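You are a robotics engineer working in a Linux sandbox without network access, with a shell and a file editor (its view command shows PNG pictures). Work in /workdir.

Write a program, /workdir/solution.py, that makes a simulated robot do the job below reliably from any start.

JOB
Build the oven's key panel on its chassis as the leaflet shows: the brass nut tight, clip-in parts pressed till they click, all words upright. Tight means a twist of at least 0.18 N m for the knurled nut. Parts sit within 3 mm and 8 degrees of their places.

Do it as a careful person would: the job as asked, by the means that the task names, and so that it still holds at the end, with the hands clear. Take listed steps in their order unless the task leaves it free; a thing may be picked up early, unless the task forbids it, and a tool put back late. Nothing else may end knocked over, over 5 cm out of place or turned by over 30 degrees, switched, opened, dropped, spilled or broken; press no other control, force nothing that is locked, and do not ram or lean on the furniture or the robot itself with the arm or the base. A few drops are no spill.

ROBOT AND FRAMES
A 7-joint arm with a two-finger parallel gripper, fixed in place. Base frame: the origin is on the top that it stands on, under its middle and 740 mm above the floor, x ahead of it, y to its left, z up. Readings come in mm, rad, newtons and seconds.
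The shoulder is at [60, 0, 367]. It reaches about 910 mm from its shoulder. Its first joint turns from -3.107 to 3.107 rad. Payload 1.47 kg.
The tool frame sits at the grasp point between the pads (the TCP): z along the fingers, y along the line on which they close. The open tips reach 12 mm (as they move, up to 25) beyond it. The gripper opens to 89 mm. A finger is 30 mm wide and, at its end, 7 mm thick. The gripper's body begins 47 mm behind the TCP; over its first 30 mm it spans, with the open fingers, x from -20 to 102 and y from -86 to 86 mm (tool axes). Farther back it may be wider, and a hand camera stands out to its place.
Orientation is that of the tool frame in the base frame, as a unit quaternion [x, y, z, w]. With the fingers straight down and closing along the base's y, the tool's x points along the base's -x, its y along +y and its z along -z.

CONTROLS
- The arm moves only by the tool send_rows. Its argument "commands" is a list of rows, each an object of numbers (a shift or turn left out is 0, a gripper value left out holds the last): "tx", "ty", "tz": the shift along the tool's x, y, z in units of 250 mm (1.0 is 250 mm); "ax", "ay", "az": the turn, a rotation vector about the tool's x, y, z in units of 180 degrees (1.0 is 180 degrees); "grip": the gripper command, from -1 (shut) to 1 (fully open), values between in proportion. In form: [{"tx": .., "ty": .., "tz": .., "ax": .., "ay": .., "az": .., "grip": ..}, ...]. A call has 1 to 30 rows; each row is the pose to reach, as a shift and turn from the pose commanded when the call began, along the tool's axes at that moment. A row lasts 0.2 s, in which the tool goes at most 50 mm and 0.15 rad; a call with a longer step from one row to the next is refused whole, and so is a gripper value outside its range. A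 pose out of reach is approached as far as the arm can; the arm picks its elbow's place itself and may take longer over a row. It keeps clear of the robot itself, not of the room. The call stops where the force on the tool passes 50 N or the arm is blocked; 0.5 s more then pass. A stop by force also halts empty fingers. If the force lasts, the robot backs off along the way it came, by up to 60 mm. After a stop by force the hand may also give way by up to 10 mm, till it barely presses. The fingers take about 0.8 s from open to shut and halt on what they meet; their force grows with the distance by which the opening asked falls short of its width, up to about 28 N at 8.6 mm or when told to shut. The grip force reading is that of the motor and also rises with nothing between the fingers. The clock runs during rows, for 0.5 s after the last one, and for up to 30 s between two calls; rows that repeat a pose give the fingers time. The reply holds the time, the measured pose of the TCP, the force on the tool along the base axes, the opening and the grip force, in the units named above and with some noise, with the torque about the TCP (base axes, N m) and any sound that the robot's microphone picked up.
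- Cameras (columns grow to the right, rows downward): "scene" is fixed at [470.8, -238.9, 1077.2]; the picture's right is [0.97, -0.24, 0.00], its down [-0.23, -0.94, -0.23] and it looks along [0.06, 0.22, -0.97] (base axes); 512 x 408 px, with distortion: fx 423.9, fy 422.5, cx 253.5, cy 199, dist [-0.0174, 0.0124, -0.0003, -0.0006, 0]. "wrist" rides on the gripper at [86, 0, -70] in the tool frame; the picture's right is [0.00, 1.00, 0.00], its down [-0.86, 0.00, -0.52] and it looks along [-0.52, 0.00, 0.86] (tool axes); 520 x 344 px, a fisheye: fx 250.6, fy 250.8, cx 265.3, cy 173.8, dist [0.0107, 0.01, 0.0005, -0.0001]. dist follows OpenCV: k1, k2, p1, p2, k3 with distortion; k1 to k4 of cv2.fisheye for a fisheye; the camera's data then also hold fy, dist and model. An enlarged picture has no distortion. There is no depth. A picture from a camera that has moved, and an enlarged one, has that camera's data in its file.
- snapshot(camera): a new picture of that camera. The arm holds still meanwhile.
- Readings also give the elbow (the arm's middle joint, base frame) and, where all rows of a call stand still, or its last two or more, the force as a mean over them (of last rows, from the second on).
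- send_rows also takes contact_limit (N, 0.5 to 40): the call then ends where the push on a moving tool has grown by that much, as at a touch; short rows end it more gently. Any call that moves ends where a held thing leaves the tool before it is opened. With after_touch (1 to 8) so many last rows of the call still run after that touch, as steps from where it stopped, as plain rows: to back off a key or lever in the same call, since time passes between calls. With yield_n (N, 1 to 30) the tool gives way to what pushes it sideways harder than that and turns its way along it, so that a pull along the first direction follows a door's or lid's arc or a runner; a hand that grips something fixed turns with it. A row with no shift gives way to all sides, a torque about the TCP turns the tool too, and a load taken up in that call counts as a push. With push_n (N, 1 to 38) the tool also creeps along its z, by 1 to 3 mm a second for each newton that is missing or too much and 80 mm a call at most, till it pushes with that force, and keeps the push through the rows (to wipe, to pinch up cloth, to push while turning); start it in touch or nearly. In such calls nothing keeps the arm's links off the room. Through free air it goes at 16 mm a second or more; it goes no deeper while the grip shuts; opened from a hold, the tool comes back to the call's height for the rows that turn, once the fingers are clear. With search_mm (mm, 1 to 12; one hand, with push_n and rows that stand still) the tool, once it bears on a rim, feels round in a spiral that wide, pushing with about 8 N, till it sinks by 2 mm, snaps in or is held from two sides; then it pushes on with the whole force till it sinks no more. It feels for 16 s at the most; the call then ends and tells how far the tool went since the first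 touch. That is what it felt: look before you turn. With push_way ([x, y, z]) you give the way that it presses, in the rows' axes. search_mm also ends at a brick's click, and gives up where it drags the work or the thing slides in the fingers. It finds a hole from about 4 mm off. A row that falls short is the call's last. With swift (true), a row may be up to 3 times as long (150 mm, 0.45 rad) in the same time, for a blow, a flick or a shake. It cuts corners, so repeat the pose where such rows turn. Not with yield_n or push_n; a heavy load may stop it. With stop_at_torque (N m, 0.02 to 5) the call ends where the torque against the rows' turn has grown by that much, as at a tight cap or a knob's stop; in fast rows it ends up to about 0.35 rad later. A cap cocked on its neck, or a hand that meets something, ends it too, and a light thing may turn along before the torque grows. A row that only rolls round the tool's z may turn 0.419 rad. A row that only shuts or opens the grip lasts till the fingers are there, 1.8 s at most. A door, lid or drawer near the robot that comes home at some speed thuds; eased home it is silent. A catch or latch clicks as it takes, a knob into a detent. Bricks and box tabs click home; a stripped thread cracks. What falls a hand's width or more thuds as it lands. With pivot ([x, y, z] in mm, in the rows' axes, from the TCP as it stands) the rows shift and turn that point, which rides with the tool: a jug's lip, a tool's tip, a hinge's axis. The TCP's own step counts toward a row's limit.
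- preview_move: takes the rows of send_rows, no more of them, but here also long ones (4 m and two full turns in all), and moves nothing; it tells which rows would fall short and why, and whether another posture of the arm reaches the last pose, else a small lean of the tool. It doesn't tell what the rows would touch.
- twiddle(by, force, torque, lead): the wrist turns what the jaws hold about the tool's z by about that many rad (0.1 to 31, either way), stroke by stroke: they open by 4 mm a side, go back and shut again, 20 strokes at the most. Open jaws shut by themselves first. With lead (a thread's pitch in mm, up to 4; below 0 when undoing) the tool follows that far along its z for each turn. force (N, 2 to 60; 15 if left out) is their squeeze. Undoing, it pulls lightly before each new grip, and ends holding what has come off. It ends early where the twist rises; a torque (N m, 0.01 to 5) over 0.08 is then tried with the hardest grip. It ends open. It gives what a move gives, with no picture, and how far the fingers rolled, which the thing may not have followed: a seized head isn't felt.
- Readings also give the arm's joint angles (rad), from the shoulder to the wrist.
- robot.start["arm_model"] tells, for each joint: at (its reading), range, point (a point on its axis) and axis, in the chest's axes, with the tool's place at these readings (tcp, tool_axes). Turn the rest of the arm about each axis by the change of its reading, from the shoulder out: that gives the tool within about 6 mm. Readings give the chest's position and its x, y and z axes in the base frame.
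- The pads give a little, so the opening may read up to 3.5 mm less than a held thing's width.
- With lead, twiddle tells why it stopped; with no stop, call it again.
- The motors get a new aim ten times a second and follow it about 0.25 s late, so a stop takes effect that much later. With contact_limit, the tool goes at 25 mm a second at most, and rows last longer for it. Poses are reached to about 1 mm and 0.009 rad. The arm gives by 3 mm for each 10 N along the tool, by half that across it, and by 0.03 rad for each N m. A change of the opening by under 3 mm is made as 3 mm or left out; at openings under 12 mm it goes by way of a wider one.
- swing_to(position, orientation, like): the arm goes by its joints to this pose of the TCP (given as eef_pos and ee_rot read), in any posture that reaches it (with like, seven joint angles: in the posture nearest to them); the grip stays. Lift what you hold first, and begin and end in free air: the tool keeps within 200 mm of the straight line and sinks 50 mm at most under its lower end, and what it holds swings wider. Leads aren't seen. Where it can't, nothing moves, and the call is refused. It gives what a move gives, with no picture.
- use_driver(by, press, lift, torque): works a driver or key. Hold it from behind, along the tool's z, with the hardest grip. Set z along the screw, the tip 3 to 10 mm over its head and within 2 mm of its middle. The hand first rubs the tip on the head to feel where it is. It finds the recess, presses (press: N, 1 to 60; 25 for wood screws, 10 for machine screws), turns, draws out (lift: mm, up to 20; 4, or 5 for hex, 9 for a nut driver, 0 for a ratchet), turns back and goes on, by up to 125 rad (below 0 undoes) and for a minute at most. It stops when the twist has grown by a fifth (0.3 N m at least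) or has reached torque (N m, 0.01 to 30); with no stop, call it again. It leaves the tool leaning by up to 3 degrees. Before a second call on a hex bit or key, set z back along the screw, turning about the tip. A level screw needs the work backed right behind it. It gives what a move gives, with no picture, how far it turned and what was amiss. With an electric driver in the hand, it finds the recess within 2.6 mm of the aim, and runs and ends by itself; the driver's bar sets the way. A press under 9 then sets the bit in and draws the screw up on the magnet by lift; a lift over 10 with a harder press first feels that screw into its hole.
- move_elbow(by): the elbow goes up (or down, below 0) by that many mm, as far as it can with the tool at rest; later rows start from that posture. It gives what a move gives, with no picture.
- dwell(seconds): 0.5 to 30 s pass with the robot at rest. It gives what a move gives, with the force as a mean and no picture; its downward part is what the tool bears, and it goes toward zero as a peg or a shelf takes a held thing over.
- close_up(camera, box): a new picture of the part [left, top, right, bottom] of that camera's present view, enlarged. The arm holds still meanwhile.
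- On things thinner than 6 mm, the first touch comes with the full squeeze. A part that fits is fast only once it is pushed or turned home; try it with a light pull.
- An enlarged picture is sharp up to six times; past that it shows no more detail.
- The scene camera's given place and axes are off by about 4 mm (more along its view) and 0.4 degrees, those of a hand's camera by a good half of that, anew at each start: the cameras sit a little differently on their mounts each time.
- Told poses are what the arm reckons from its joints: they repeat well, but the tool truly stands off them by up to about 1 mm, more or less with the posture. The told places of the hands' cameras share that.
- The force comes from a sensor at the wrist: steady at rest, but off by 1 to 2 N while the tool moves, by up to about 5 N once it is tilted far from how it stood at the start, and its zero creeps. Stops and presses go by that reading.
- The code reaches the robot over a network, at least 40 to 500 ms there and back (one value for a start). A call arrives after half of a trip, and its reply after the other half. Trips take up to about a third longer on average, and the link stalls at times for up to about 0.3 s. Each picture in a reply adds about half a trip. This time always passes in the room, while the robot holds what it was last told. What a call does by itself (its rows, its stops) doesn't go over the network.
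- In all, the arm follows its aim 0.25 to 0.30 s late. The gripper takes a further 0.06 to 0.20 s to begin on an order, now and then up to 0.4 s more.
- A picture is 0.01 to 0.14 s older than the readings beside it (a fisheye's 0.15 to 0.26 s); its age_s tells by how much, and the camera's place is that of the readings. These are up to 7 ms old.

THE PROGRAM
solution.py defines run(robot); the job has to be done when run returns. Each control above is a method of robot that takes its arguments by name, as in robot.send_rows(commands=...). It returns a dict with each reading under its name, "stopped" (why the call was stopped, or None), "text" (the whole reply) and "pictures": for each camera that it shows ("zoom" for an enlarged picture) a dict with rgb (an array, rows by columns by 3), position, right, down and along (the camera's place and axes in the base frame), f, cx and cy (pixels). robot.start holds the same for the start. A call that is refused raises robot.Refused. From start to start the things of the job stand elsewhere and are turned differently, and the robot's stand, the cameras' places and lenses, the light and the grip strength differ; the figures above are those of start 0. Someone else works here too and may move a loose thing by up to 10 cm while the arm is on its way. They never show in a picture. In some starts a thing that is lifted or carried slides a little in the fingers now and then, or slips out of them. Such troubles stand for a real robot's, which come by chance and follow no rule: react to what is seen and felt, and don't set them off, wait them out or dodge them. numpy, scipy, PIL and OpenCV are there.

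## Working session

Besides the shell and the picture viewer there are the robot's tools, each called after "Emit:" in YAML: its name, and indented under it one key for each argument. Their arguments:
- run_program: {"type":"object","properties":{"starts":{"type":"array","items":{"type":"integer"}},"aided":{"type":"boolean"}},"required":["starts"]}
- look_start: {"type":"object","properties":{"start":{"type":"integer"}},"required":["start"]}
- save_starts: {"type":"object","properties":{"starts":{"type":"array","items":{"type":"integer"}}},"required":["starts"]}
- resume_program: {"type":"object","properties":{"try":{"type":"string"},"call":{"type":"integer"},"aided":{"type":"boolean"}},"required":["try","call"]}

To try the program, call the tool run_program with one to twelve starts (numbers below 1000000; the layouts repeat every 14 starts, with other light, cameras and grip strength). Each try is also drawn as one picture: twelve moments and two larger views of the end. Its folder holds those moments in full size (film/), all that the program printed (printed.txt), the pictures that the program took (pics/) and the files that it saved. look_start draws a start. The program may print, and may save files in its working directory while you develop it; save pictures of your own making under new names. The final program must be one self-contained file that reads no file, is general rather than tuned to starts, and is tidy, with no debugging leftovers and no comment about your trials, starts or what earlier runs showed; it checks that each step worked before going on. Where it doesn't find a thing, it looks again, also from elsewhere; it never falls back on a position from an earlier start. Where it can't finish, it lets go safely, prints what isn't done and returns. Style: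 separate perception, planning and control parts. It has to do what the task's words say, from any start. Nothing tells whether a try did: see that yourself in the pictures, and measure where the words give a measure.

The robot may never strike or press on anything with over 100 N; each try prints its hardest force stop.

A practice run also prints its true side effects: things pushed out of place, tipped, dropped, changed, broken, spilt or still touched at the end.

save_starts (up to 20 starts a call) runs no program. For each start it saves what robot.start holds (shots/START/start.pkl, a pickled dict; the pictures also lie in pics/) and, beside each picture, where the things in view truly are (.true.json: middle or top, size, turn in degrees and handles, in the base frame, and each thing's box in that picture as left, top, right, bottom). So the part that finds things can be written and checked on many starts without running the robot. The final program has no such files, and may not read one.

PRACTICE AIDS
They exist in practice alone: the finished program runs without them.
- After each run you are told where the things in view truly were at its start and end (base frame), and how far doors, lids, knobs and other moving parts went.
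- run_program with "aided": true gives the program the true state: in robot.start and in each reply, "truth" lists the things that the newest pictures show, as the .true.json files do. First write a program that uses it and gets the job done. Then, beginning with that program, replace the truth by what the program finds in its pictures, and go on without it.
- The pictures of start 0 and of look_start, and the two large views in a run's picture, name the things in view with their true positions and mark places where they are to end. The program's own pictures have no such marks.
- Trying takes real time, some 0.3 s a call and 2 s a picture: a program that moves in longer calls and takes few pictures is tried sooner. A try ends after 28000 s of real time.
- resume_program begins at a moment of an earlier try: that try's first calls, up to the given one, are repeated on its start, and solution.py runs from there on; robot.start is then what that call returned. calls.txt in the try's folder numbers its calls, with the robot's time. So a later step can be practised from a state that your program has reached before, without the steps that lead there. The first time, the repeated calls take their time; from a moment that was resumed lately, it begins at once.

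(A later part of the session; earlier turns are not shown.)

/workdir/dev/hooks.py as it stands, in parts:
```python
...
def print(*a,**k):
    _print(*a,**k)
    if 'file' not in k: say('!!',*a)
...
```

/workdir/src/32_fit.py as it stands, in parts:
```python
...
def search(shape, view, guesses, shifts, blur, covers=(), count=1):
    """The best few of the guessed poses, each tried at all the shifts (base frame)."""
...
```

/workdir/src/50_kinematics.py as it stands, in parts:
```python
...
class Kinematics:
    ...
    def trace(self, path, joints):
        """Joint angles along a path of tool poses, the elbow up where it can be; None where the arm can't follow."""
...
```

Emit:
run_program:
  starts: [75,82,83,84,85,86,87,88,89,90,91,92]

```text
start 75: the program ran to its end; ended at 951 s after 487 calls; force stops 0; side effects: none; picture: runs/025_start75/film.png
truly, at the start (base frame, mm): scale ring middle [748.0, -48.0, 4.0], turned 136.0 degrees; coil spring middle [157.0, -139.0, 7.0], turned -148.0 degrees; coil spring middle [541.0, -79.0, 7.0], turned 174.0 degrees; display board middle [180.0, 237.0, 8.0], turned -34.0 degrees; display cover middle [282.0, 19.0, 10.0], turned -174.0 degrees; switch board middle [252.0, 99.0, 6.0], turned -160.0 degrees; key frame middle [277.0, -87.0, 9.0], turned -127.0 degrees; thaw key cap middle [743.0, 16.0, 8.0], turned 121.0 degrees; power key cap middle [357.0, -132.0, 8.0], turned -145.0 degrees; timer key cap middle [588.0, -6.0, 8.0], turned 32.0 degrees; minus key cap middle [584.0, -49.0, 8.0], turned 164.0 degrees; plate key cap middle [333.0, 91.0, 8.0], turned -60.0 degrees; plus key cap middle [653.0, 42.0, 8.0], turned 95.0 degrees; round beeper middle [447.0, -183.0, 7.0],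 turned -2.0 degrees; knurled nut middle [596.0, 96.0, 5.0], turned 144.0 degrees; timer knob middle [841.0, -149.0, 11.0], turned 105.0 degrees
truly, at the end (base frame, mm): scale ring middle [450.0, -27.0, 28.0], turned 16.0 degrees; display cover middle [450.0, 115.0, 34.0], turned 180.0 degrees; key frame middle [450.0, 47.0, 33.0], turned 180.0 degrees; thaw key cap middle [424.0, 62.0, 44.0], turned 180.0 degrees; power key cap middle [450.0, 61.0, 44.0], turned 180.0 degrees; timer key cap middle [476.0, 62.0, 44.0], turned 0.0 degrees; minus key cap middle [424.0, 32.0, 44.0], turned 180.0 degrees; plate key cap middle [450.0, 32.0, 44.0], turned 0.0 degrees; plus key cap middle [476.0, 33.0, 44.0], turned 180.0 degrees; round beeper middle [416.0, -1.0, 31.0], turned 74.0 degrees; timer knob middle [450.0, -27.0, 43.0], turned 90.0 degrees; stop key cap middle [425.0, -68.0, 33.0], turned 0.0 degrees; start key cap middle [475.0, -68.0, 33.0], turned 0.0 degrees; open button middle [450.0, -101.0, 33.0], turned 0.0 degrees; leaflet middle [456.0, 333.0, 133.0], turned 8.0 degrees
The key panel is built.

start 82: the program ran to its end; ended at 958 s after 494 calls; force stops 0; side effects: none; picture: runs/025_start82/film.png
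truly, at the start (base frame, mm): scale ring middle [867.0, 112.0, 4.0], turned -121.0 degrees; coil spring middle [259.0, 270.0, 7.0], turned 33.0 degrees; coil spring middle [515.0, -55.0, 7.0], turned -174.0 degrees; display board middle [247.0, 66.0, 8.0], turned -57.0 degrees; display cover middle [354.0, 256.0, 10.0], turned -38.0 degrees; switch board middle [353.0, 66.0, 6.0], turned 177.0 degrees; key frame middle [211.0, -45.0, 9.0], turned -77.0 degrees; thaw key cap middle [639.0, 165.0, 8.0], turned 132.0 degrees; power key cap middle [599.0, 33.0, 8.0], turned 15.0 degrees; timer key cap middle [607.0, -73.0, 8.0], turned -173.0 degrees; minus key cap middle [656.0, 293.0, 8.0], turned 173.0 degrees; plate key cap middle [750.0, 290.0, 8.0], turned -132.0 degrees; plus key cap middle [687.0, -46.0, 8.0], turned 52.0 degrees; round beeper middle [151.0, 29.0, 7.0], turned -157.0 degrees; knurled nut middle [689.0, 33.0, 5.0], turned 12.0 degrees; timer knob middle [716.0, 147.0, 11.0], turned -171.0 degrees
truly, at the end (base frame, mm): scale ring middle [500.0, 73.0, 28.0], turned 163.0 degrees; display cover middle [500.0, 215.0, 34.0], turned 0.0 degrees; key frame middle [500.0, 147.0, 33.0], turned 0.0 degrees; thaw key cap middle [474.0, 162.0, 44.0], turned 180.0 degrees; power key cap middle [500.0, 162.0, 44.0], turned 0.0 degrees; timer key cap middle [526.0, 162.0, 44.0], turned 180.0 degrees; minus key cap middle [474.0, 133.0, 44.0], turned 180.0 degrees; plate key cap middle [500.0, 133.0, 44.0], turned -180.0 degrees; plus key cap middle [526.0, 133.0, 44.0], turned 0.0 degrees; round beeper middle [466.0, 99.0, 31.0], turned 23.0 degrees; timer knob middle [500.0, 73.0, 43.0], turned 114.0 degrees; stop key cap middle [475.0, 32.0,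 33.0], turned 0.0 degrees; start key cap middle [525.0, 32.0, 33.0], turned 0.0 degrees; open button middle [500.0, -1.0, 33.0], turned 0.0 degrees; leaflet middle [507.0, 453.0, 133.0], turned -4.0 degrees
The key panel is built.

start 83: the program ran to its end; ended at 833 s after 461 calls; force stops 0; side effects: none; picture: runs/025_start83/film.png
truly, at the start (base frame, mm): scale ring middle [701.0, -116.0, 4.0], turned 91.0 degrees; coil spring middle [181.0, 13.0, 7.0], turned -69.0 degrees; coil spring middle [432.0, 59.0, 7.0], turned 102.0 degrees; display board middle [392.0, 186.0, 8.0], turned 48.0 degrees; display cover middle [250.0, 232.0, 10.0], turned 34.0 degrees; switch board middle [516.0, -122.0, 6.0], turned -152.0 degrees; key frame middle [325.0, 95.0, 9.0], turned -10.0 degrees; thaw key cap middle [657.0, 133.0, 8.0], turned -175.0 degrees; power key cap middle [742.0, 180.0, 8.0], turned 87.0 degrees; timer key cap middle [726.0, 9.0, 8.0], turned -152.0 degrees; minus key cap middle [878.0, 32.0, 8.0], turned -31.0 degrees; plate key cap middle [811.0, 33.0, 8.0], turned -106.0 degrees; plus key cap middle [738.0, -31.0, 8.0], turned -15.0 degrees; round beeper middle [647.0, 50.0, 7.0], turned 60.0 degrees; knurled nut middle [843.0, 179.0, 5.0], turned -66.0 degrees; timer knob middle [660.0, -23.0, 11.0], turned -78.0 degrees
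truly, at the end (base frame, mm): scale ring middle [550.0, 23.0, 28.0], turned 46.0 degrees; display cover middle [550.0, 165.0, 34.0], turned 0.0 degrees; key frame middle [550.0, 97.0, 33.0], turned 0.0 degrees; thaw key cap middle [524.0, 111.0, 44.0], turned 180.0 degrees; power key cap middle [550.0, 111.0, 44.0], turned 0.0 degrees; timer key cap middle [576.0, 112.0, 44.0], turned -180.0 degrees; minus key cap middle [524.0, 83.0, 44.0], turned 0.0 degrees; plate key cap middle [550.0, 82.0, 44.0], turned 0.0 degrees; plus key cap middle [576.0, 82.0, 44.0], turned 0.0 degrees; round beeper middle [516.0, 49.0, 31.0], turned 75.0 degrees; timer knob middle [550.0, 23.0, 43.0], turned -93.0 degrees; stop key cap middle [525.0, -18.0, 33.0], turned 0.0 degrees; start key cap middle [575.0, -18.0, 33.0], turned 0.0 degrees; open button middle [550.0, -51.0, 33.0], turned 0.0 degrees; leaflet middle [555.0, 387.0, 133.0], turned 1.0 degrees
timer knob: it is not where it was seen
The key panel is built.

start 84: the program ran to its end; ended at 1059 s after 528 calls; force stops 0; side effects: none; picture: runs/025_start84/film.png
truly, at the start (base frame, mm): scale ring middle [666.0, -140.0, 4.0], turned -133.0 degrees; coil spring middle [357.0, 104.0, 7.0], turned -128.0 degrees; coil spring middle [382.0, -185.0, 7.0], turned 143.0 degrees; display board middle [437.0, 72.0, 8.0], turned 54.0 degrees; display cover middle [278.0, 84.0, 10.0], turned 118.0 degrees; switch board middle [224.0, -107.0, 6.0], turned 50.0 degrees; key frame middle [359.0, -79.0, 9.0], turned 104.0 degrees; thaw key cap middle [649.0, -8.0, 8.0], turned -150.0 degrees; power key cap middle [627.0, 183.0, 8.0], turned 52.0 degrees; timer key cap middle [784.0, 49.0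, 8.0], turned -6.0 degrees; minus key cap middle [717.0, 50.0, 8.0], turned 141.0 degrees; plate key cap middle [437.0, -48.0, 8.0], turned -118.0 degrees; plus key cap middle [471.0, -68.0, 8.0], turned -94.0 degrees; round beeper middle [465.0, 4.0, 7.0], turned -56.0 degrees; knurled nut middle [774.0, -69.0, 5.0], turned -44.0 degrees; timer knob middle [748.0, 166.0, 11.0], turned -39.0 degrees
truly, at the end (base frame, mm): scale ring middle [550.0, -27.0, 28.0], turned -163.0 degrees; display cover middle [550.0, 115.0, 34.0], turned -180.0 degrees; key frame middle [550.0, 47.0, 33.0], turned 180.0 degrees; thaw key cap middle [524.0, 61.0, 44.0], turned -180.0 degrees; power key cap middle [550.0, 62.0, 44.0], turned 180.0 degrees; timer key cap middle [576.0, 62.0, 44.0], turned 0.0 degrees; minus key cap middle [524.0, 32.0, 44.0], turned 180.0 degrees; plate key cap middle [550.0, 32.0, 44.0], turned -180.0 degrees; plus key cap middle [576.0, 32.0, 44.0], turned -180.0 degrees; round beeper middle [516.0, -1.0, 31.0], turned -56.0 degrees; timer knob middle [550.0, -27.0, 43.0], turned 6.0 degrees; stop key cap middle [525.0, -68.0, 33.0], turned 0.0 degrees; start key cap middle [575.0, -68.0, 33.0], turned 0.0 degrees; open button middle [550.0, -101.0, 33.0], turned 0.0 degrees; leaflet middle [510.0, 319.0, 133.0], turned 2.0 degrees
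yellow cap: it slipped out of the fingers
white cap: it slipped out of the fingers
STOP key: it is not where it was seen
The key panel is built.

start 85: the program ran to its end; ended at 985 s after 521 calls; force stops 0; side effects: none; picture: runs/025_start85/film.png
truly, at the start (base frame, mm): scale ring middle [690.0, 50.0, 4.0], turned -49.0 degrees; coil spring middle [497.0, -34.0, 7.0], turned 55.0 degrees; coil spring middle [358.0, 26.0, 7.0], turned 109.0 degrees; display board middle [350.0, 145.0, 8.0], turned -58.0 degrees; display cover middle [148.0, 371.0, 10.0], turned 85.0 degrees; switch board middle [185.0, 196.0, 6.0], turned -120.0 degrees; key frame middle [261.0, 29.0, 9.0], turned -175.0 degrees; thaw key cap middle [630.0, 275.0, 8.0], turned 90.0 degrees; power key cap middle [412.0, -74.0, 8.0], turned -112.0 degrees; timer key cap middle [599.0, 107.0, 8.0], turned -108.0 degrees; minus key cap middle [688.0, -18.0, 8.0], turned 156.0 degrees; plate key cap middle [539.0, 98.0, 8.0], turned -33.0 degrees; plus key cap middle [740.0, 288.0, 8.0], turned -169.0 degrees; round beeper middle [248.0, 175.0, 7.0], turned -82.0 degrees; knurled nut middle [788.0, 257.0, 5.0], turned 88.0 degrees; timer knob middle [783.0, 73.0, 11.0], turned 60.0 degrees
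truly, at the end (base frame, mm): scale ring middle [450.0, 73.0, 28.0], turned -49.0 degrees; display cover middle [450.0, 215.0, 34.0], turned 0.0 degrees; key frame middle [450.0, 147.0, 33.0], turned -180.0 degrees; thaw key cap middle [424.0, 162.0, 44.0], turned -180.0 degrees; power key cap middle [450.0, 161.0, 44.0], turned 0.0 degrees; timer key cap middle [476.0, 161.0, 44.0], turned 0.0 degrees; minus key cap middle [424.0, 132.0, 44.0], turned -180.0 degrees; plate key cap middle [450.0, 132.0, 44.0], turned 0.0 degrees; plus key cap middle [476.0, 132.0, 44.0], turned 180.0 degrees; round beeper middle [416.0, 99.0, 31.0], turned -16.0 degrees; timer knob middle [450.0, 73.0, 43.0], turned 90.0 degrees; stop key cap middle [425.0, 32.0, 33.0], turned 0.0 degrees; start key cap middle [475.0, 32.0, 33.0], turned 0.0 degrees; open button middle [450.0, -1.0, 33.0], turned 0.0 degrees; leaflet middle [465.0, 432.0, 133.0], turned -3.0 degrees
beeper: it is not where it was seen
OPEN key: it slid in the fingers
The key panel is built.

start 86: the program ran to its end; ended at 1038 s after 565 calls; force stops 0; side effects: none; picture: runs/025_start86/film.png
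truly, at the start (base frame, mm): scale ring middle [778.0, 80.0, 4.0], turned -127.0 degrees; coil spring middle [592.0, -25.0, 7.0], turned 79.0 degrees; coil spring middle [265.0, -105.0, 7.0], turned -132.0 degrees; display board middle [482.0, 227.0, 8.0], turned 178.0 degrees; display cover middle [286.0, 65.0, 10.0], turned 6.0 degrees; switch board middle [240.0, 167.0, 6.0], turned 166.0 degrees; key frame middle [192.0, -24.0, 9.0], turned 30.0 degrees; thaw key cap middle [611.0, 153.0, 8.0], turned -15.0 degrees; power key cap middle [351.0, 142.0, 8.0], turned -144.0 degrees; timer key cap middle [637.0, -87.0, 8.0], turned 142.0 degrees; minus key cap middle [621.0, 23.0, 8.0], turned 112.0 degrees; plate key cap middle [760.0, 190.0, 8.0], turned 144.0 degrees; plus key cap middle [583.0, 71.0, 8.0], turned 140.0 degrees; round beeper middle [423.0, 17.0, 7.0], turned -10.0 degrees; knurled nut middle [772.0, -70.0, 5.0], turned 146.0 degrees; timer knob middle [678.0, 232.0, 11.0], turned 163.0 degrees
truly, at the end (base frame, mm): scale ring middle [500.0, 23.0, 28.0], turned -69.0 degrees; display cover middle [500.0, 165.0, 34.0], turned 0.0 degrees; key frame middle [500.0, 97.0, 33.0], turned 0.0 degrees; thaw key cap middle [474.0, 112.0, 44.0], turned 0.0 degrees; power key cap middle [500.0, 112.0, 44.0], turned 180.0 degrees; timer key cap middle [526.0, 112.0, 44.0], turned 180.0 degrees; minus key cap middle [474.0, 83.0, 44.0], turned 180.0 degrees; plate key cap middle [500.0, 83.0, 44.0], turned -180.0 degrees; plus key cap middle [526.0, 83.0, 44.0], turned 180.0 degrees; round beeper middle [466.0, 49.0, 31.0], turned -11.0 degrees; timer knob middle [500.0, 23.0, 43.0], turned -152.0 degrees; stop key cap middle [475.0, -18.0, 33.0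], turned 0.0 degrees; start key cap middle [525.0, -18.0, 33.0], turned 0.0 degrees; open button middle [500.0, -51.0, 33.0], turned 0.0 degrees; leaflet middle [453.0, 404.0, 133.0], turned 2.0 degrees
display board: its print can't be read
scale ring: it slipped out of the fingers
The key panel is built.

start 87: the program ran to its end; ended at 1016 s after 556 calls; force stops 0; side effects: none; picture: runs/025_start87/film.png
truly, at the start (base frame, mm): scale ring middle [636.0, 56.0, 4.0], turned -14.0 degrees; coil spring middle [330.0, 130.0, 7.0], turned -94.0 degrees; display board middle [167.0, -26.0, 8.0], turned -180.0 degrees; display cover middle [157.0, 258.0, 10.0], turned -77.0 degrees; switch board middle [162.0, 120.0, 6.0], turned -134.0 degrees; key frame middle [277.0, 253.0, 9.0], turned -63.0 degrees; thaw key cap middle [352.0, 198.0, 8.0], turned 34.0 degrees; power key cap middle [735.0, 52.0, 8.0], turned 42.0 degrees; timer key cap middle [605.0, 211.0, 8.0], turned -92.0 degrees; minus key cap middle [681.0, 183.0, 8.0], turned 17.0 degrees; plate key cap middle [438.0, 308.0, 8.0], turned -106.0 degrees; plus key cap middle [747.0, 160.0, 8.0], turned 15.0 degrees; round beeper middle [234.0, -45.0, 7.0], turned -156.0 degrees; knurled nut middle [754.0, 274.0, 5.0], turned -170.0 degrees; timer knob middle [574.0, -55.0, 11.0], turned -117.0 degrees; stop key cap middle [790.0, -17.0, 9.0], turned -142.0 degrees
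truly, at the end (base frame, mm): scale ring middle [450.0, 73.0, 28.0], turned -2.0 degrees; display cover middle [450.0, 215.0, 34.0], turned 180.0 degrees; key frame middle [450.0, 147.0, 33.0], turned 0.0 degrees; thaw key cap middle [424.0, 162.0, 44.0], turned 0.0 degrees; power key cap middle [450.0, 161.0, 44.0], turned 0.0 degrees; timer key cap middle [476.0, 161.0, 44.0], turned 0.0 degrees; minus key cap middle [424.0, 132.0, 44.0], turned 0.0 degrees; plate key cap middle [450.0, 132.0, 44.0], turned 0.0 degrees; plus key cap middle [476.0, 132.0, 44.0], turned 0.0 degrees; round beeper middle [416.0, 99.0, 31.0], turned -172.0 degrees; timer knob middle [450.0, 73.0, 43.0], turned -87.0 degrees; stop key cap middle [425.0, 32.0, 33.0], turned 0.0 degrees; start key cap middle [475.0, 32.0, 33.0], turned 0.0 degrees; open button middle [450.0, -1.0, 33.0], turned -1.0 degrees; leaflet middle [441.0, 453.0, 133.0], turned -1.0 degrees
display board: the jaws did not get it
display board: it slid in the fingers
display board: it slipped out of the fingers
scale ring: it slipped out of the fingers
right spring: it is not seen on its place
yellow cap: its print can't be read
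The key panel is built.

start 88: the program ran to its end; ended at 1090 s after 522 calls; force stops 0; side effects: none; picture: runs/025_start88/film.png
truly, at the start (base frame, mm): scale ring middle [305.0, -63.0, 4.0], turned -76.0 degrees; coil spring middle [408.0, 120.0, 7.0], turned 35.0 degrees; coil spring middle [277.0, -158.0, 7.0], turned -96.0 degrees; display board middle [323.0, 122.0, 8.0], turned -83.0 degrees; display cover middle [375.0, 16.0, 10.0], turned 179.0 degrees; switch board middle [177.0, 184.0, 6.0], turned -130.0 degrees; key frame middle [220.0, 39.0, 9.0], turned 97.0 degrees; thaw key cap middle [771.0, 2.0, 8.0], turned 77.0 degrees; power key cap middle [772.0, 57.0, 8.0], turned -110.0 degrees; timer key cap middle [847.0, 3.0, 8.0], turned -72.0 degrees; minus key cap middle [741.0, 163.0, 8.0], turned -131.0 degrees; plate key cap middle [800.0, -138.0, 8.0], turned -73.0 degrees; plus key cap middle [673.0, -152.0, 8.0], turned -141.0 degrees; round beeper middle [599.0, -62.0, 7.0], turned -109.0 degrees; knurled nut middle [583.0, 196.0, 5.0], turned -146.0 degrees; timer knob middle [680.0, -38.0, 11.0], turned 68.0 degrees
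truly, at the end (base frame, mm): scale ring middle [500.0, -27.0, 28.0], turned -55.0 degrees; display cover middle [500.0, 115.0, 34.0], turned -180.0 degrees; key frame middle [500.0, 47.0, 33.0], turned 0.0 degrees; thaw key cap middle [474.0, 61.0, 44.0], turned 180.0 degrees; power key cap middle [500.0, 61.0, 44.0], turned 0.0 degrees; timer key cap middle [526.0, 62.0, 44.0], turned -180.0 degrees; minus key cap middle [474.0, 33.0, 44.0], turned -180.0 degrees; plate key cap middle [500.0, 33.0, 44.0], turned 180.0 degrees; plus key cap middle [526.0, 32.0, 44.0], turned 180.0 degrees; round beeper middle [466.0, -1.0, 31.0], turned -84.0 degrees; timer knob middle [500.0, -27.0, 43.0], turned 129.0 degrees; stop key cap middle [475.0, -68.0, 33.0], turned 0.0 degrees; start key cap middle [525.0, -68.0, 33.0], turned 0.0 degrees; open button middle [500.0, -101.0, 33.0], turned 0.0 degrees; leaflet middle [510.0, 341.0, 133.0], turned -1.0 degrees
beeper: it is not where it was seen
scale ring: it slipped out of the fingers
scale ring: it slipped out of the fingers
right spring: it is not seen on its place
The key panel is built.

start 89: the program ran to its end; ended at 921 s after 492 calls; force stops 0; side effects: none; picture: runs/025_start89/film.png
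truly, at the start (base frame, mm): scale ring middle [748.0, -48.0, 4.0], turned 136.0 degrees; coil spring middle [157.0, -139.0, 7.0], turned -148.0 degrees; coil spring middle [541.0, -79.0, 7.0], turned 174.0 degrees; display board middle [180.0, 237.0, 8.0], turned -34.0 degrees; display cover middle [282.0, 19.0, 10.0], turned -174.0 degrees; switch board middle [252.0, 99.0, 6.0], turned -160.0 degrees; key frame middle [277.0, -87.0, 9.0], turned -127.0 degrees; thaw key cap middle [743.0, 16.0, 8.0], turned 121.0 degrees; power key cap middle [357.0, -132.0, 8.0], turned -145.0 degrees; timer key cap middle [588.0, -6.0, 8.0], turned 32.0 degrees; minus key cap middle [584.0, -49.0, 8.0], turned 164.0 degrees; plate key cap middle [333.0, 91.0, 8.0], turned -60.0 degrees; plus key cap middle [653.0, 42.0, 8.0], turned 95.0 degrees; round beeper middle [447.0, -183.0, 7.0], turned -2.0 degrees; knurled nut middle [596.0, 96.0, 5.0], turned 144.0 degrees; timer knob middle [841.0, -149.0, 11.0], turned 105.0 degrees
truly, at the end (base frame, mm): scale ring middle [450.0, -27.0, 28.0], turned 106.0 degrees; display cover middle [450.0, 115.0, 34.0], turned -180.0 degrees; key frame middle [450.0, 47.0, 33.0], turned -180.0 degrees; thaw key cap middle [424.0, 62.0, 44.0], turned 180.0 degrees; power key cap middle [450.0, 61.0, 44.0], turned -180.0 degrees; timer key cap middle [476.0, 61.0, 44.0], turned 0.0 degrees; minus key cap middle [424.0, 33.0, 44.0], turned 180.0 degrees; plate key cap middle [450.0, 32.0, 44.0], turned 0.0 degrees; plus key cap middle [476.0, 33.0, 44.0], turned 180.0 degrees; round beeper middle [416.0, -1.0, 31.0], turned 43.0 degrees; timer knob middle [450.0, -27.0, 43.0], turned 165.0 degrees; stop key cap middle [425.0, -68.0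, 33.0], turned 0.0 degrees; start key cap middle [475.0, -68.0, 33.0], turned 0.0 degrees; open button middle [450.0, -101.0, 33.0], turned 0.0 degrees; leaflet middle [456.0, 333.0, 133.0], turned 8.0 degrees
The key panel is built.

start 90: the program ran to its end; ended at 990 s after 490 calls; force stops 0; side effects: none; picture: runs/025_start90/film.png
truly, at the start (base frame, mm): scale ring middle [598.0, -28.0, 4.0], turned 61.0 degrees; coil spring middle [173.0, 48.0, 7.0], turned -152.0 degrees; display board middle [457.0, 285.0, 8.0], turned 177.0 degrees; display cover middle [189.0, 179.0, 10.0], turned -135.0 degrees; switch board middle [301.0, 190.0, 6.0], turned 156.0 degrees; key frame middle [312.0, -29.0, 9.0], turned -148.0 degrees; thaw key cap middle [688.0, 110.0, 8.0], turned -44.0 degrees; power key cap middle [804.0, 299.0, 8.0], turned -93.0 degrees; timer key cap middle [599.0, 197.0, 8.0], turned -18.0 degrees; minus key cap middle [707.0, 56.0, 8.0], turned -112.0 degrees; plate key cap middle [804.0, 206.0, 8.0], turned -155.0 degrees; plus key cap middle [760.0, 97.0, 8.0], turned -129.0 degrees; round beeper middle [403.0, -80.0, 7.0], turned -180.0 degrees; knurled nut middle [559.0, 271.0, 5.0], turned 4.0 degrees; timer knob middle [708.0, 200.0, 11.0], turned -31.0 degrees; stop key cap middle [831.0, 49.0, 9.0], turned -148.0 degrees
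truly, at the end (base frame, mm): scale ring middle [500.0, 73.0, 28.0], turned -29.0 degrees; display cover middle [500.0, 215.0, 34.0], turned -180.0 degrees; key frame middle [500.0, 147.0, 33.0], turned -180.0 degrees; thaw key cap middle [474.0, 162.0, 44.0], turned 0.0 degrees; power key cap middle [500.0, 162.0, 44.0], turned 0.0 degrees; timer key cap middle [526.0, 161.0, 44.0], turned 0.0 degrees; minus key cap middle [474.0, 133.0, 44.0], turned 180.0 degrees; plate key cap middle [500.0, 133.0, 44.0], turned -180.0 degrees; plus key cap middle [526.0, 133.0, 44.0], turned 180.0 degrees; round beeper middle [466.0, 99.0, 31.0], turned 166.0 degrees; timer knob middle [500.0, 73.0, 43.0], turned -1.0 degrees; stop key cap middle [475.0, 32.0, 33.0], turned 0.0 degrees; start key cap middle [525.0, 32.0, 33.0], turned 0.0 degrees; open button middle [500.0, -1.0, 33.0], turned 0.0 degrees; leaflet middle [427.0, 419.0, 133.0], turned 1.0 degrees
left spring: it is not where it was seen
The key panel is built.

start 91: the program ran to its end; ended at 986 s after 486 calls; force stops 0; side effects: none; picture: runs/025_start91/film.png
truly, at the start (base frame, mm): scale ring middle [664.0, -10.0, 4.0], turned -110.0 degrees; coil spring middle [403.0, 161.0, 7.0], turned 172.0 degrees; coil spring middle [516.0, 227.0, 7.0], turned 101.0 degrees; display board middle [322.0, 6.0, 8.0], turned -40.0 degrees; display cover middle [264.0, 214.0, 10.0], turned 46.0 degrees; switch board middle [295.0, 111.0, 6.0], turned -80.0 degrees; key frame middle [174.0, -46.0, 9.0], turned 6.0 degrees; thaw key cap middle [765.0, 65.0, 8.0], turned -92.0 degrees; power key cap middle [589.0, -87.0, 8.0], turned 67.0 degrees; timer key cap middle [597.0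, 123.0, 8.0], turned -32.0 degrees; minus key cap middle [755.0, 24.0, 8.0], turned -147.0 degrees; plate key cap middle [625.0, 49.0, 8.0], turned -18.0 degrees; plus key cap middle [400.0, 83.0, 8.0], turned 24.0 degrees; round beeper middle [275.0, -65.0, 7.0], turned 101.0 degrees; knurled nut middle [745.0, 154.0, 5.0], turned -169.0 degrees; timer knob middle [682.0, 152.0, 11.0], turned 179.0 degrees
truly, at the end (base frame, mm): scale ring middle [500.0, 23.0, 28.0], turned -140.0 degrees; display cover middle [500.0, 165.0, 34.0], turned 0.0 degrees; key frame middle [500.0, 97.0, 33.0], turned -180.0 degrees; thaw key cap middle [474.0, 112.0, 44.0], turned 0.0 degrees; power key cap middle [500.0, 112.0, 44.0], turned -180.0 degrees; timer key cap middle [526.0, 112.0, 44.0], turned 0.0 degrees; minus key cap middle [474.0, 83.0, 44.0], turned -180.0 degrees; plate key cap middle [500.0, 83.0, 44.0], turned 0.0 degrees; plus key cap middle [526.0, 83.0, 44.0], turned 0.0 degrees; round beeper middle [466.0, 49.0, 31.0], turned 117.0 degrees; timer knob middle [500.0, 23.0, 43.0], turned 119.0 degrees; stop key cap middle [475.0, -18.0, 33.0], turned 0.0 degrees; start key cap middle [525.0, -18.0, 33.0], turned 0.0 degrees; open button middle [500.0, -51.0, 33.0], turned 0.0 degrees; leaflet middle [420.0, 399.0, 133.0], turned 6.0 degrees
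OPEN key: its print can't be read
The key panel is built.

start 92: the program ran to its end; ended at 1256 s after 537 calls; force stops 0; side effects: none; picture: runs/025_start92/film.png
truly, at the start (base frame, mm): scale ring middle [861.0, 30.0, 4.0], turned 84.0 degrees; coil spring middle [598.0, 247.0, 7.0], turned -44.0 degrees; coil spring middle [242.0, 66.0, 7.0], turned -180.0 degrees; display board middle [410.0, 32.0, 8.0], turned -113.0 degrees; display cover middle [222.0, 147.0, 10.0], turned -6.0 degrees; switch board middle [379.0, -65.0, 6.0], turned -127.0 degrees; key frame middle [217.0, 268.0, 9.0], turned -148.0 degrees; thaw key cap middle [502.0, 245.0, 8.0], turned 13.0 degrees; power key cap middle [748.0, 100.0, 8.0], turned 105.0 degrees; timer key cap middle [642.0, 278.0, 8.0], turned -24.0 degrees; minus key cap middle [822.0, 127.0, 8.0], turned -17.0 degrees; plate key cap middle [676.0, -60.0, 8.0], turned 85.0 degrees; plus key cap middle [775.0, 25.0, 8.0], turned -155.0 degrees; round beeper middle [353.0, -133.0, 7.0], turned 16.0 degrees; knurled nut middle [711.0, 42.0, 5.0], turned 32.0 degrees; timer knob middle [660.0, 117.0, 11.0], turned 70.0 degrees
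truly, at the end (base frame, mm): scale ring middle [550.0, 23.0, 28.0], turned 8.0 degrees; display cover middle [550.0, 165.0, 34.0], turned 0.0 degrees; key frame middle [550.0, 97.0, 33.0], turned -180.0 degrees; thaw key cap middle [524.0, 111.0, 44.0], turned -180.0 degrees; power key cap middle [550.0, 112.0, 44.0], turned 180.0 degrees; timer key cap middle [576.0, 112.0, 44.0], turned 0.0 degrees; minus key cap middle [524.0, 82.0, 44.0], turned 0.0 degrees; plate key cap middle [550.0, 83.0, 44.0], turned 180.0 degrees; plus key cap middle [576.0, 82.0, 44.0], turned -180.0 degrees; round beeper middle [516.0, 49.0, 31.0], turned 121.0 degrees; timer knob middle [550.0, 23.0, 43.0], turned 45.0 degrees; stop key cap middle [525.0, -18.0, 33.0], turned 0.0 degrees; start key cap middle [575.0, -18.0, 33.0], turned 0.0 degrees; open button middle [550.0, -51.0, 33.0], turned 0.0 degrees; leaflet middle [522.0, 423.0, 133.0], turned 1.0 degrees
blue cap: it slipped out of the fingers
The key panel is built.
```

```bash
cd /workdir && cat dev/sounds.py && python3 dev/sounds.py 025 2>&1 | tail -40; cat tr.sh
```

```text
import sys,glob,re
for d in sorted(glob.glob('/workdir/runs/%s_*'%sys.argv[1])):
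    T=open(d+'/trace.txt').read().split('== state')[1:]
    for s in T:
        name=re.match(r' \d+ (.*) call',s).group(1)
        snd=[(l.split()[2].split('/')[-2:],re.search(r"heard: ([^']*)",l).group(1)) for l in s.split('\n') if 'heard:' in l]
        n=len(re.findall(r'click/press',s)); prod='prod' in s
        if len(snd)>1 or n>2 or prod or (snd and 'snap' not in snd[-1][1]):
            print(d[-2:],name,'presses',n,'PROD' if prod else '',[('/'.join(a),b) for a,b in snd])
75 display cover presses 3  [('click/press', 'snap')]
82 display cover presses 3  [('click/press', 'snap')]
83 display cover presses 3  [('click/press', 'snap')]
84 display cover presses 3  [('click/press', 'snap')]
85 display cover presses 3  [('click/press', 'snap')]
86 display cover presses 3  [('click/press', 'snap')]
87 display cover presses 3  [('click/press', 'snap')]
88 display cover presses 3  [('click/press', 'snap')]
90 display cover presses 3  [('click/press', 'snap')]
92 display cover presses 3  [('click/press', 'snap')]
#!/bin/bash
grep -v -E '^ *[0-9]+ (swing_to|send_rows|dwell|close_up|snapshot).*[0-9a-zA-Z] *$' /workdir/runs/$1/trace.txt | cut -c1-${2:-200}
```

```bash
cd /workdir && for s in 87 88; do echo "== $s"; grep -n -B22 -A45 'not seen on its place' runs/025_start$s/trace.txt | cut -c1-210; done
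```

```text
== 87
322-235 close_up #53 take/sight right spring
323-  sight right spring  q 0.70 True [-1.35  0.38] 0.0 at [329.4  129.39  -0.  ]
324-grasp right spring direct True cost -3.8 open 21 [ 0.45 -0.    0.    2.86 -0.    0.29  0.45]
325-236 send_rows take/close_on t=394.3 p=[329.8, 129.6, 32.1] F=[0.1, -0.1, -0.3] T=[0.01, 0.01, 0.0] o=20.7 g=0 
326-237 send_rows take/close_on t=395.5 p=[329.8, 129.6, 32.1] F=[0.1, -0.1, -0.1] T=[0.01, 0.02, 0.0] o=11.2 g=28 
327-238 close_up #54 take/close_on right spring
328-239 send_rows take/close_on t=396.6 p=[329.8, 129.1, 47.2] F=[-0.1, -0.1, -0.3] T=[0.01, -0.01, 0.0] o=11.2 g=28 
329-  carry (11, '189 mm', 'top 45') [ 0.29  0.29  0.07  2.81 -0.37  0.04  0.72]
330-240 send_rows line_up/carry t=400.3 p=[463.5, -1.4, 76.6] F=[0.0, -0.1, -0.3] T=[0.0, 0.0, 0.0] o=11.2 g=28 
331-241 close_up #55 persist/line_up right spring
332-  base 0.69 0.12 [ 0.12  0.11 -0.02]
333-242 send_rows insert/enter t=401.5 p=[463.3, -1.4, 71.9] F=[0.2, -0.3, -0.4] T=[0.04, 0.02, 0.01] o=11.2 g=28 
334-243 send_rows enter/feel t=404.0 p=[463.1, -1.2, 56.1] F=[-0.5, 0.0, 0.1] T=[0.02, -0.05, 0.0] o=11.2 g=27 STOP 
335-  >> touch [ 0.29  0.23 -0.1 ] [-0.7  0.3  0.5] []
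336-244 send_rows enter/press t=405.4 p=[462.9, -1.0, 56.1] F=[0.5, -0.7, 5.8] T=[0.01, -0.04, 0.0] o=11.2 g=27 
337-  >> press 7 [ 0.28  0.43 -0.11] [ 0.3 -0.4  6.2] []
338-245 send_rows let_go/press t=406.6 p=[462.5, -1.1, 56.1] F=[0.3, -1.0, 2.5] T=[0.01, -0.04, 0.0] o=11.2 g=28 
339-  >> press 2 [-0.24  0.33 -0.11] [ 0.1 -0.7  2.9] []
340-246 send_rows insert/let_go t=407.8 p=[462.6, -1.0, 55.2] F=[-0.1, -0.2, -0.1] T=[0.03, -0.02, 0.0] o=15.2 g=0 
341-247 send_rows insert/let_go t=409.4 p=[462.4, -1.1, 101.2] F=[-0.1, -0.1, -0.2] T=[0.01, -0.02, 0.0] o=15.2 g=0 
342-248 close_up #56 insert/confirm right spring
343-  done 0.33 0.83 [-0.03 -0.07 -0.01] [ 0.06 -0.01  0.  ]
344:!! right spring: it is not seen on its place
345-249 send_rows persist/withdraw t=411.0 p=[462.8, -1.5, 176.3] F=[0.3, -0.1, -0.1] T=[0.0, 0.03, -0.01] o=15.2 g=0 
346-250 send_rows look_for/look_for t=412.4 p=[462.9, -1.4, 176.2] F=[0.0, 0.0, -0.3] T=[0.0, 0.0, 0.0] o=88.7 g=0 
347-251 swing_to  travel/swing t=414.6 p=[462.1, -38.9, 127.8] F=[0.1, -0.2, 0.3] T=[0.04, 0.02, -0.01] o=88.7 g=0 
348-252 dwell     go/rest t=415.7 p=[462.0, -38.7, 127.8] F=[0.0, -0.3, 0.0] T=[0.04, 0.0, 0.0] o=88.7 g=0 
349-253 close_up #57 look_for/hunt right spring
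350-254 swing_to  travel/swing t=418.1 p=[500.5, -2.1, 127.5] F=[-0.1, 0.1, -0.2] T=[-0.02, -0.02, 0.0] o=88.7 g=0 
351-255 dwell     go/rest t=419.1 p=[500.3, -2.2, 127.6] F=[0.0, 0.1, 0.0] T=[-0.02, -0.02, 0.0] o=88.7 g=0 
352-256 close_up #58 look_for/hunt right spring
353-257 swing_to  travel/swing t=421.5 p=[463.1, 36.1, 127.8] F=[-0.2, 0.3, -0.5] T=[-0.06, -0.02, 0.0] o=88.7 g=0 
354-258 dwell     go/rest t=422.6 p=[463.2, 36.3, 127.8] F=[0.0, 0.2, -0.2] T=[-0.04, -0.01, 0.0] o=88.7 g=0 
355-259 close_up #59 look_for/hunt right spring
356-260 swing_to  travel/swing t=427.7 p=[427.9, -16.5, 127.9] F=[0.0, -0.4, -0.1] T=[0.05, 0.01, 0.0] o=88.7 g=0 
357-261 dwell     go/rest t=428.8 p=[428.0, -16.5, 128.0] F=[0.0, -0.4, 0.0] T=[0.05, 0.0, 0.0] o=88.7 g=0 
358-262 close_up #60 look_for/hunt right spring
359-  hunt right spring 4 at [462.45  -1.26  18.  ] q 0.93 True centre [462.75  -1.37  31.01] up [ 0.02 -0.    1.  ]
360-look_for right spring [462.84  -1.3   24.01] up [ 0.02 -0.    1.  ] True
361-== state 6 knurled nut call 262
362-263 send_rows persist/take t=435.6 p=[428.0, -16.5, 127.9] F=[0.1, -0.4, -0.1] T=[0.06, 0.01, 0.0] o=35.5 g=0 
363-264 swing_to  travel/swing t=438.2 p=[742.9, 267.0, 102.5] F=[0.1, -0.6, 0.0] T=[0.09, 0.02, 0.01] o=35.5 g=0 
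364-265 send_rows persist/take t=439.6 p=[752.0, 271.8, 56.3] F=[0.1, -0.5, 0.2] T=[0.06, 0.02, 0.01] o=35.5 g=0 
365-266 close_up #61 take/sight knurled nut
366-  sight knurled nut  q 0.46 True [0.25 0.39] -0.0 at [755.06 273.88   0.03]
367-grasp knurled nut direct False cost 7.4 open 35.5 [0.37 1.08 0.   1.1  0.05 0.76 2.95]
368-267 send_rows take/close_on t=442.1 p=[757.4, 274.9, 29.4] F=[0.2, -0.7, 0.3] T=[0.08, 0.05, 0.02] o=35.5 g=0 
369-268 send_rows take/close_on t=443.3 p=[757.4, 275.2, 29.4] F=[0.3, -0.5, 0.4] T=[0.09, 0.06, 0.02] o=25.6 g=28 
370-269 send_rows take/close_on t=444.3 p=[756.7, 275.0, 44.0] F=[-0.1, -0.6, -0.3] T=[0.09, -0.01, 0.01] o=25.6 g=28 
371-  carry (12, '194 mm', 'top 30') [ 0.38  1.3  -0.03  0.86  0.08  0.78  2.95]
372-270 send_rows set_down/carry t=448.3 p=[631.5, 145.4, 59.6] F=[0.3, -0.4, 0.1] T=[0.05, 0.06, 0.02] o=25.6 g=28 
373-271 send_rows set_down/feel t=452.4 p=[632.4, 145.4, 29.7] F=[0.3, -0.6, 0.8] T=[0.08, 0.05, 0.01] o=25.6 g=28 STOP 
374-  >> touch [181.16  70.49 -31.3 ] [ 0.  -0.2  0.7] []
375-272 send_rows persist/set_down t=453.7 p=[631.4, 144.7, 29.3] F=[0.2, -0.5, 0.4] T=[0.06, 0.05, 0.02] o=34.4 g=0 
376-273 send_rows persist/set_down t=454.9 p=[623.0, 131.6, 102.1] F=[0.0, -0.7, -0.2] T=[0.12, 0.01, 0.02] o=34.4 g=0 
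377-274 swing_to  travel/swing t=456.2 p=[630.4, 143.1, 102.1] F=[-0.1, -0.1, -0.2] T=[0.02, -0.02, -0.01] o=34.4 g=0 
378-275 send_rows persist/take t=457.6 p=[629.4, 142.8, 54.0] F=[-0.1, -0.1, 0.0] T=[0.01, -0.01, 0.0] o=34.4 g=0 
379-276 close_up #62 take/sight knurled nut
380-  sight knurled nut  q 0.50 True [-0.04 -1.58] -0.0 at [629.95 141.32   0.  ]
381-grasp knurled nut direct True cost -3.9 open 35.5 [ 0.24  0.7   0.    1.73 -0.    0.71  2.08]
382-277 send_rows take/close_on t=459.8 p=[630.1, 141.2, 27.3] F=[0.1, -0.2, 0.1] T=[0.02, 0.01, 0.0] o=34.4 g=0 
383-278 send_rows take/close_on t=461.0 p=[630.2, 141.2, 27.4] F=[0.1, -0.1, 0.4] T=[0.01, 0.03, 0.0] o=26.0 g=28 
384-279 close_up #63 take/close_on knurled nut
385-280 send_rows take/close_on t=462.1 p=[629.9, 140.7, 41.9] F=[0.0, -0.1, -0.5] T=[0.01, 0.0, -0.02] o=26.0 g=28 
386-  carry (21, '197 mm', 'top 60') [ 0.27  0.83 -0.03  1.7   0.04  0.61  2.05]
387-281 send_rows line_up/carry t=467.8 p=[449.8, 72.6, 84.2] F=[0.3, -0.1, -0.2] T=[0.0, 0.04, 0.01] o=26.0 g=28 
388-282 close_up #64 persist/line_up knurled nut
389-  base 0.50 0.15 [ 0.34  0.07 -0.06]
== 88
277-204 close_up #50 take/sight right spring
278-  sight right spring  q 0.49 True [ 0.04 -0.28] 0.0 at [ 277.55 -158.58   -0.  ]
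279-grasp right spring direct True cost -3.9 open 21 [-0.63 -0.08  0.    2.96 -0.    0.27 -0.37]
280-205 send_rows take/close_on t=373.8 p=[278.0, -158.3, 31.6] F=[0.5, -0.6, -0.1] T=[0.1, 0.07, 0.0] o=21.1 g=0 
281-206 send_rows take/close_on t=375.2 p=[277.9, -158.3, 31.8] F=[0.3, -0.7, 0.2] T=[0.12, 0.06, 0.0] o=10.8 g=28 
282-207 close_up #51 take/close_on right spring
283-208 send_rows take/close_on t=377.0 p=[277.3, -157.8, 46.4] F=[0.2, -0.7, -0.3] T=[0.12, 0.05, 0.0] o=10.8 g=28 
284-  carry (13, '247 mm', 'top 50') [-0.62  0.25  0.01  2.92  0.03 -0.03 -0.39]
285-209 send_rows line_up/carry t=381.3 p=[513.3, -100.8, 75.4] F=[0.4, -0.9, -0.1] T=[0.14, 0.06, 0.0] o=10.8 g=28 
286-210 close_up #52 persist/line_up right spring
287-  base 0.75 0.12 [-0.09 -0.23  0.05]
288-211 send_rows insert/enter t=383.1 p=[513.4, -101.3, 70.7] F=[0.3, -0.7, 0.1] T=[0.11, 0.05, 0.01] o=10.8 g=28 
289-212 send_rows enter/feel t=385.9 p=[513.8, -101.1, 55.8] F=[0.3, -0.8, 0.3] T=[0.13, 0.07, 0.0] o=10.8 g=28 STOP 
290-  >> touch [ 0.3  -0.08 -0.01] [ 0.  -0.1  0.2] []
291-213 send_rows enter/press t=387.5 p=[513.4, -101.0, 55.8] F=[1.4, -0.6, 4.7] T=[0.14, 0.02, 0.01] o=10.8 g=28 
292-  >> press 7 [ 0.03 -0.04 -0.01] [1.1 0.1 4.6] []
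293-214 send_rows let_go/press t=389.0 p=[513.5, -101.0, 55.8] F=[0.3, -0.2, 3.7] T=[0.17, 0.06, 0.01] o=10.8 g=28 
294-  >> press 2 [ 0.07  0.02 -0.01] [0.  0.5 3.6] []
295-215 send_rows insert/let_go t=390.2 p=[513.3, -101.1, 54.7] F=[0.6, -0.7, 1.7] T=[0.13, 0.03, 0.0] o=14.8 g=0 
296-216 send_rows insert/let_go t=392.1 p=[513.6, -101.5, 100.9] F=[0.3, -0.8, -0.1] T=[0.13, 0.05, -0.01] o=14.8 g=0 
297-217 close_up #53 insert/confirm right spring
298-  done 0.36 0.83 [ 0.12  0.31 -0.01] [0.01 0.02 0.  ]
299:!! right spring: it is not seen on its place
300-218 send_rows persist/withdraw t=394.2 p=[512.2, -101.3, 175.7] F=[0.3, -0.9, -0.1] T=[0.15, 0.06, 0.0] o=14.8 g=0 
301-219 send_rows look_for/look_for t=396.1 p=[512.5, -101.3, 176.2] F=[0.4, -1.0, -0.2] T=[0.15, 0.07, 0.0] o=88.8 g=0 
302-220 swing_to  travel/swing t=398.6 p=[512.7, -138.6, 127.9] F=[0.2, -0.8, -0.1] T=[0.13, 0.04, 0.01] o=88.8 g=0 
303-221 dwell     go/rest t=400.0 p=[512.8, -138.4, 128.2] F=[0.2, -0.8, 0.0] T=[0.12, 0.03, 0.0] o=88.8 g=0 
304-222 close_up #54 look_for/hunt right spring
305-223 swing_to  travel/swing t=403.0 p=[550.2, -101.6, 127.8] F=[0.0, -0.9, 0.0] T=[0.14, 0.02, -0.01] o=88.8 g=0 
306-224 dwell     go/rest t=404.3 p=[550.1, -101.6, 128.0] F=[0.2, -1.1, 0.1] T=[0.17, 0.03, -0.02] o=88.8 g=0 
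307-225 close_up #55 look_for/hunt right spring
308-226 swing_to  travel/swing t=407.3 p=[514.1, -64.3, 127.9] F=[1.0, -0.6, 0.2] T=[0.1, 0.13, -0.01] o=88.8 g=0 
309-227 dwell     go/rest t=408.7 p=[513.9, -64.6, 127.5] F=[0.7, -0.6, 0.0] T=[0.1, 0.1, 0.0] o=88.8 g=0 
310-228 close_up #56 look_for/hunt right spring
311-229 swing_to  travel/swing t=415.0 p=[476.5, -101.2, 128.2] F=[0.8, -0.5, 0.0] T=[0.08, 0.13, 0.01] o=88.8 g=0 
312-230 dwell     go/rest t=416.4 p=[476.6, -101.1, 128.2] F=[0.7, -0.3, 0.0] T=[0.06, 0.12, 0.01] o=88.8 g=0 
313-231 close_up #57 look_for/hunt right spring
314-  hunt right spring 4 at [ 513.27 -101.25   18.  ] q 0.90 True centre [ 513.18 -101.53   31.88] up [0.03 0.   1.  ]
315-look_for right spring [ 513.12 -101.36   24.88] up [0.03 0.   1.  ] True
316-== state 6 knurled nut call 231
317-232 send_rows persist/take t=423.6 p=[476.6, -101.1, 128.1] F=[0.8, -0.5, 0.1] T=[0.08, 0.13, 0.01] o=35.1 g=0 
318-233 swing_to  travel/swing t=426.2 p=[584.2, 196.2, 101.6] F=[0.4, -0.9, -0.1] T=[0.14, 0.07, -0.01] o=35.1 g=0 
319-234 send_rows persist/take t=428.7 p=[583.2, 196.7, 54.4] F=[0.5, -1.0, 0.1] T=[0.15, 0.08, 0.0] o=35.1 g=0 
320-235 close_up #58 take/sight knurled nut
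321-  sight knurled nut  q 0.53 True [ 0.24 -0.36] -0.0 at [583.71 196.17   0.02]
322-grasp knurled nut direct True cost -3.9 open 35.5 [ 0.36  0.62  0.    1.87 -0.    0.65  2.71]
323-236 send_rows take/close_on t=431.6 p=[583.8, 195.7, 27.4] F=[0.5, -0.6, -0.2] T=[0.1, 0.08, 0.0] o=35.1 g=0 
324-237 send_rows take/close_on t=433.2 p=[583.8, 195.7, 27.5] F=[0.4, -0.5, 0.1] T=[0.08, 0.07, 0.0] o=25.6 g=28 
325-238 close_up #59 take/close_on knurled nut
326-239 send_rows take/close_on t=434.9 p=[583.9, 195.8, 41.8] F=[0.4, -0.8, -0.4] T=[0.12, 0.07, 0.0] o=25.6 g=28 
327-  carry (26, '319 mm', 'top 60') [ 0.37  0.76 -0.02  1.83  0.02  0.55  2.7 ]
328-240 send_rows line_up/carry t=441.9 p=[500.8, -26.9, 84.1] F=[0.7, -0.6, -0.3] T=[0.1, 0.12, 0.01] o=25.6 g=27 
329-241 close_up #60 persist/line_up knurled nut
330-  base 0.48 0.15 [ 0.1  -0.11 -0.04]
331-242 send_rows insert/enter t=443.8 p=[500.7, -26.6, 79.2] F=[0.5, -0.6, 0.0] T=[0.1, 0.08, 0.01] o=25.6 g=28 
332-243 send_rows enter/feel t=446.4 p=[501.3, -27.0, 65.6] F=[0.3, -0.6, 0.5] T=[0.11, 0.09, 0.01] o=25.2 g=28 STOP 
333-  >> touch [ 0.37 -0.04  6.52] [-0.2  0.   0.5] []
334-244 send_rows enter/press t=448.1 p=[501.2, -27.0, 65.6] F=[1.6, -0.5, 6.0] T=[0.11, 0.11, 0.03] o=25.2 g=28 
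335-  >> press 7 [ 0.33 -0.04  6.52] [1.1 0.1 6. ] []
336-245 send_rows screw/press t=449.5 p=[501.3, -27.0, 65.6] F=[2.7, 0.6, 2.6] T=[0.11, 0.04, 0.01] o=25.2 g=28 
337-  >> press 2 [ 0.43 -0.04  6.52] [2.2 1.2 2.6] []
338-246 twiddle   insert/screw t=512.6 p=[500.3, -26.4, 63.1] F=[0.5, -0.6, 0.5] T=[0.11, 0.09, 0.0] o=38.4 g=0 ['fingers rolled: 19.007', 'strokes: 7']
339-247 send_rows insert/screw t=513.6 p=[501.4, -27.3, 62.9] F=[0.8, -0.5, 0.5] T=[0.1, 0.13, -0.02] o=38.4 g=0 
340-248 twiddle   insert/screw t=574.4 p=[501.3, -27.3, 61.4] F=[0.5, -0.8, 0.3] T=[0.13, 0.09, 0.0] o=38.4 g=0 ['fingers rolled: 15.882', 'strokes: 6']
341-249 send_rows insert/screw t=575.5 p=[501.3, -27.0, 60.5] F=[0.7, -0.8, 0.3] T=[0.13, 0.12, 0.0] o=38.4 g=0 
342-250 twiddle   insert/screw t=600.5 p=[500.8, -26.1, 59.4] F=[0.8, -1.1, 0.2] T=[0.18, 0.13, 0.0] o=38.4 g=0 STOP ['fingers rolled: 2.321', 'strokes: 3', 'stopped: the twist at the wrist rose to the torque a
343-251 send_rows insert/screw t=602.4 p=[500.6, -25.8, 104.5] F=[0.8, -1.0, 0.0] T=[0.16, 0.13, -0.01] o=38.4 g=0 
344-252 close_up #61 insert/confirm knurled nut
```

```bash
cd /workdir && for d in runs/025_*; do echo "$(basename $d) snaps $(grep -c 'heard: snap' $d/trace.txt) other-sounds $(grep 'heard:' $d/trace.txt | grep -vc 'heard: snap') torque $(grep -c 'rose to the torque' $d/trace.txt) states $(grep -c '== state' $d/trace.txt) maxF $(python3 - <<E
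import re
m=0
for l in open('$d/trace.txt'):
    g=re.search(r'F=\[([^\]]*)\]',l)
    if g: m=max(m,sum(float(x)**2 for x in g.group(1).split(','))**.5)
print(round(m,1))
E
)"; done; ls runs/025_start92 runs/025_start92/film | head -60
```

```text
025_start75 snaps 15 other-sounds 0 torque 1 states 19 maxF 20.5
025_start82 snaps 15 other-sounds 0 torque 1 states 19 maxF 20.3
025_start83 snaps 15 other-sounds 0 torque 1 states 19 maxF 20.1
025_start84 snaps 15 other-sounds 0 torque 1 states 19 maxF 20.6
025_start85 snaps 15 other-sounds 0 torque 1 states 19 maxF 21.8
025_start86 snaps 15 other-sounds 0 torque 1 states 19 maxF 19.7
025_start87 snaps 15 other-sounds 0 torque 1 states 19 maxF 20.0
025_start88 snaps 15 other-sounds 0 torque 1 states 19 maxF 21.6
025_start89 snaps 15 other-sounds 0 torque 1 states 19 maxF 18.2
025_start90 snaps 15 other-sounds 0 torque 1 states 19 maxF 18.9
025_start91 snaps 15 other-sounds 0 torque 1 states 19 maxF 19.0
025_start92 snaps 15 other-sounds 0 torque 1 states 19 maxF 19.8
runs/025_start92:
calls.txt
film
film.png
log.pkl
pics
printed.txt
solution.py
state0.pkl
state1.pkl
state10.pkl
state11.pkl
state12.pkl
state13.pkl
state14.pkl
state15.pkl
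state16.pkl
state17.pkl
state18.pkl
state2.pkl
state3.pkl
state4.pkl
state5.pkl
state6.pkl
state7.pkl
state8.pkl
state9.pkl
trace.txt

runs/025_start92/film:
00_0s.png
01_34s.png
02_72s.png
03_117s.png
04_166s.png
05_233s.png
06_323s.png
07_559s.png
08_792s.png
09_926s.png
10_1084s.png
11_1256s.png
```

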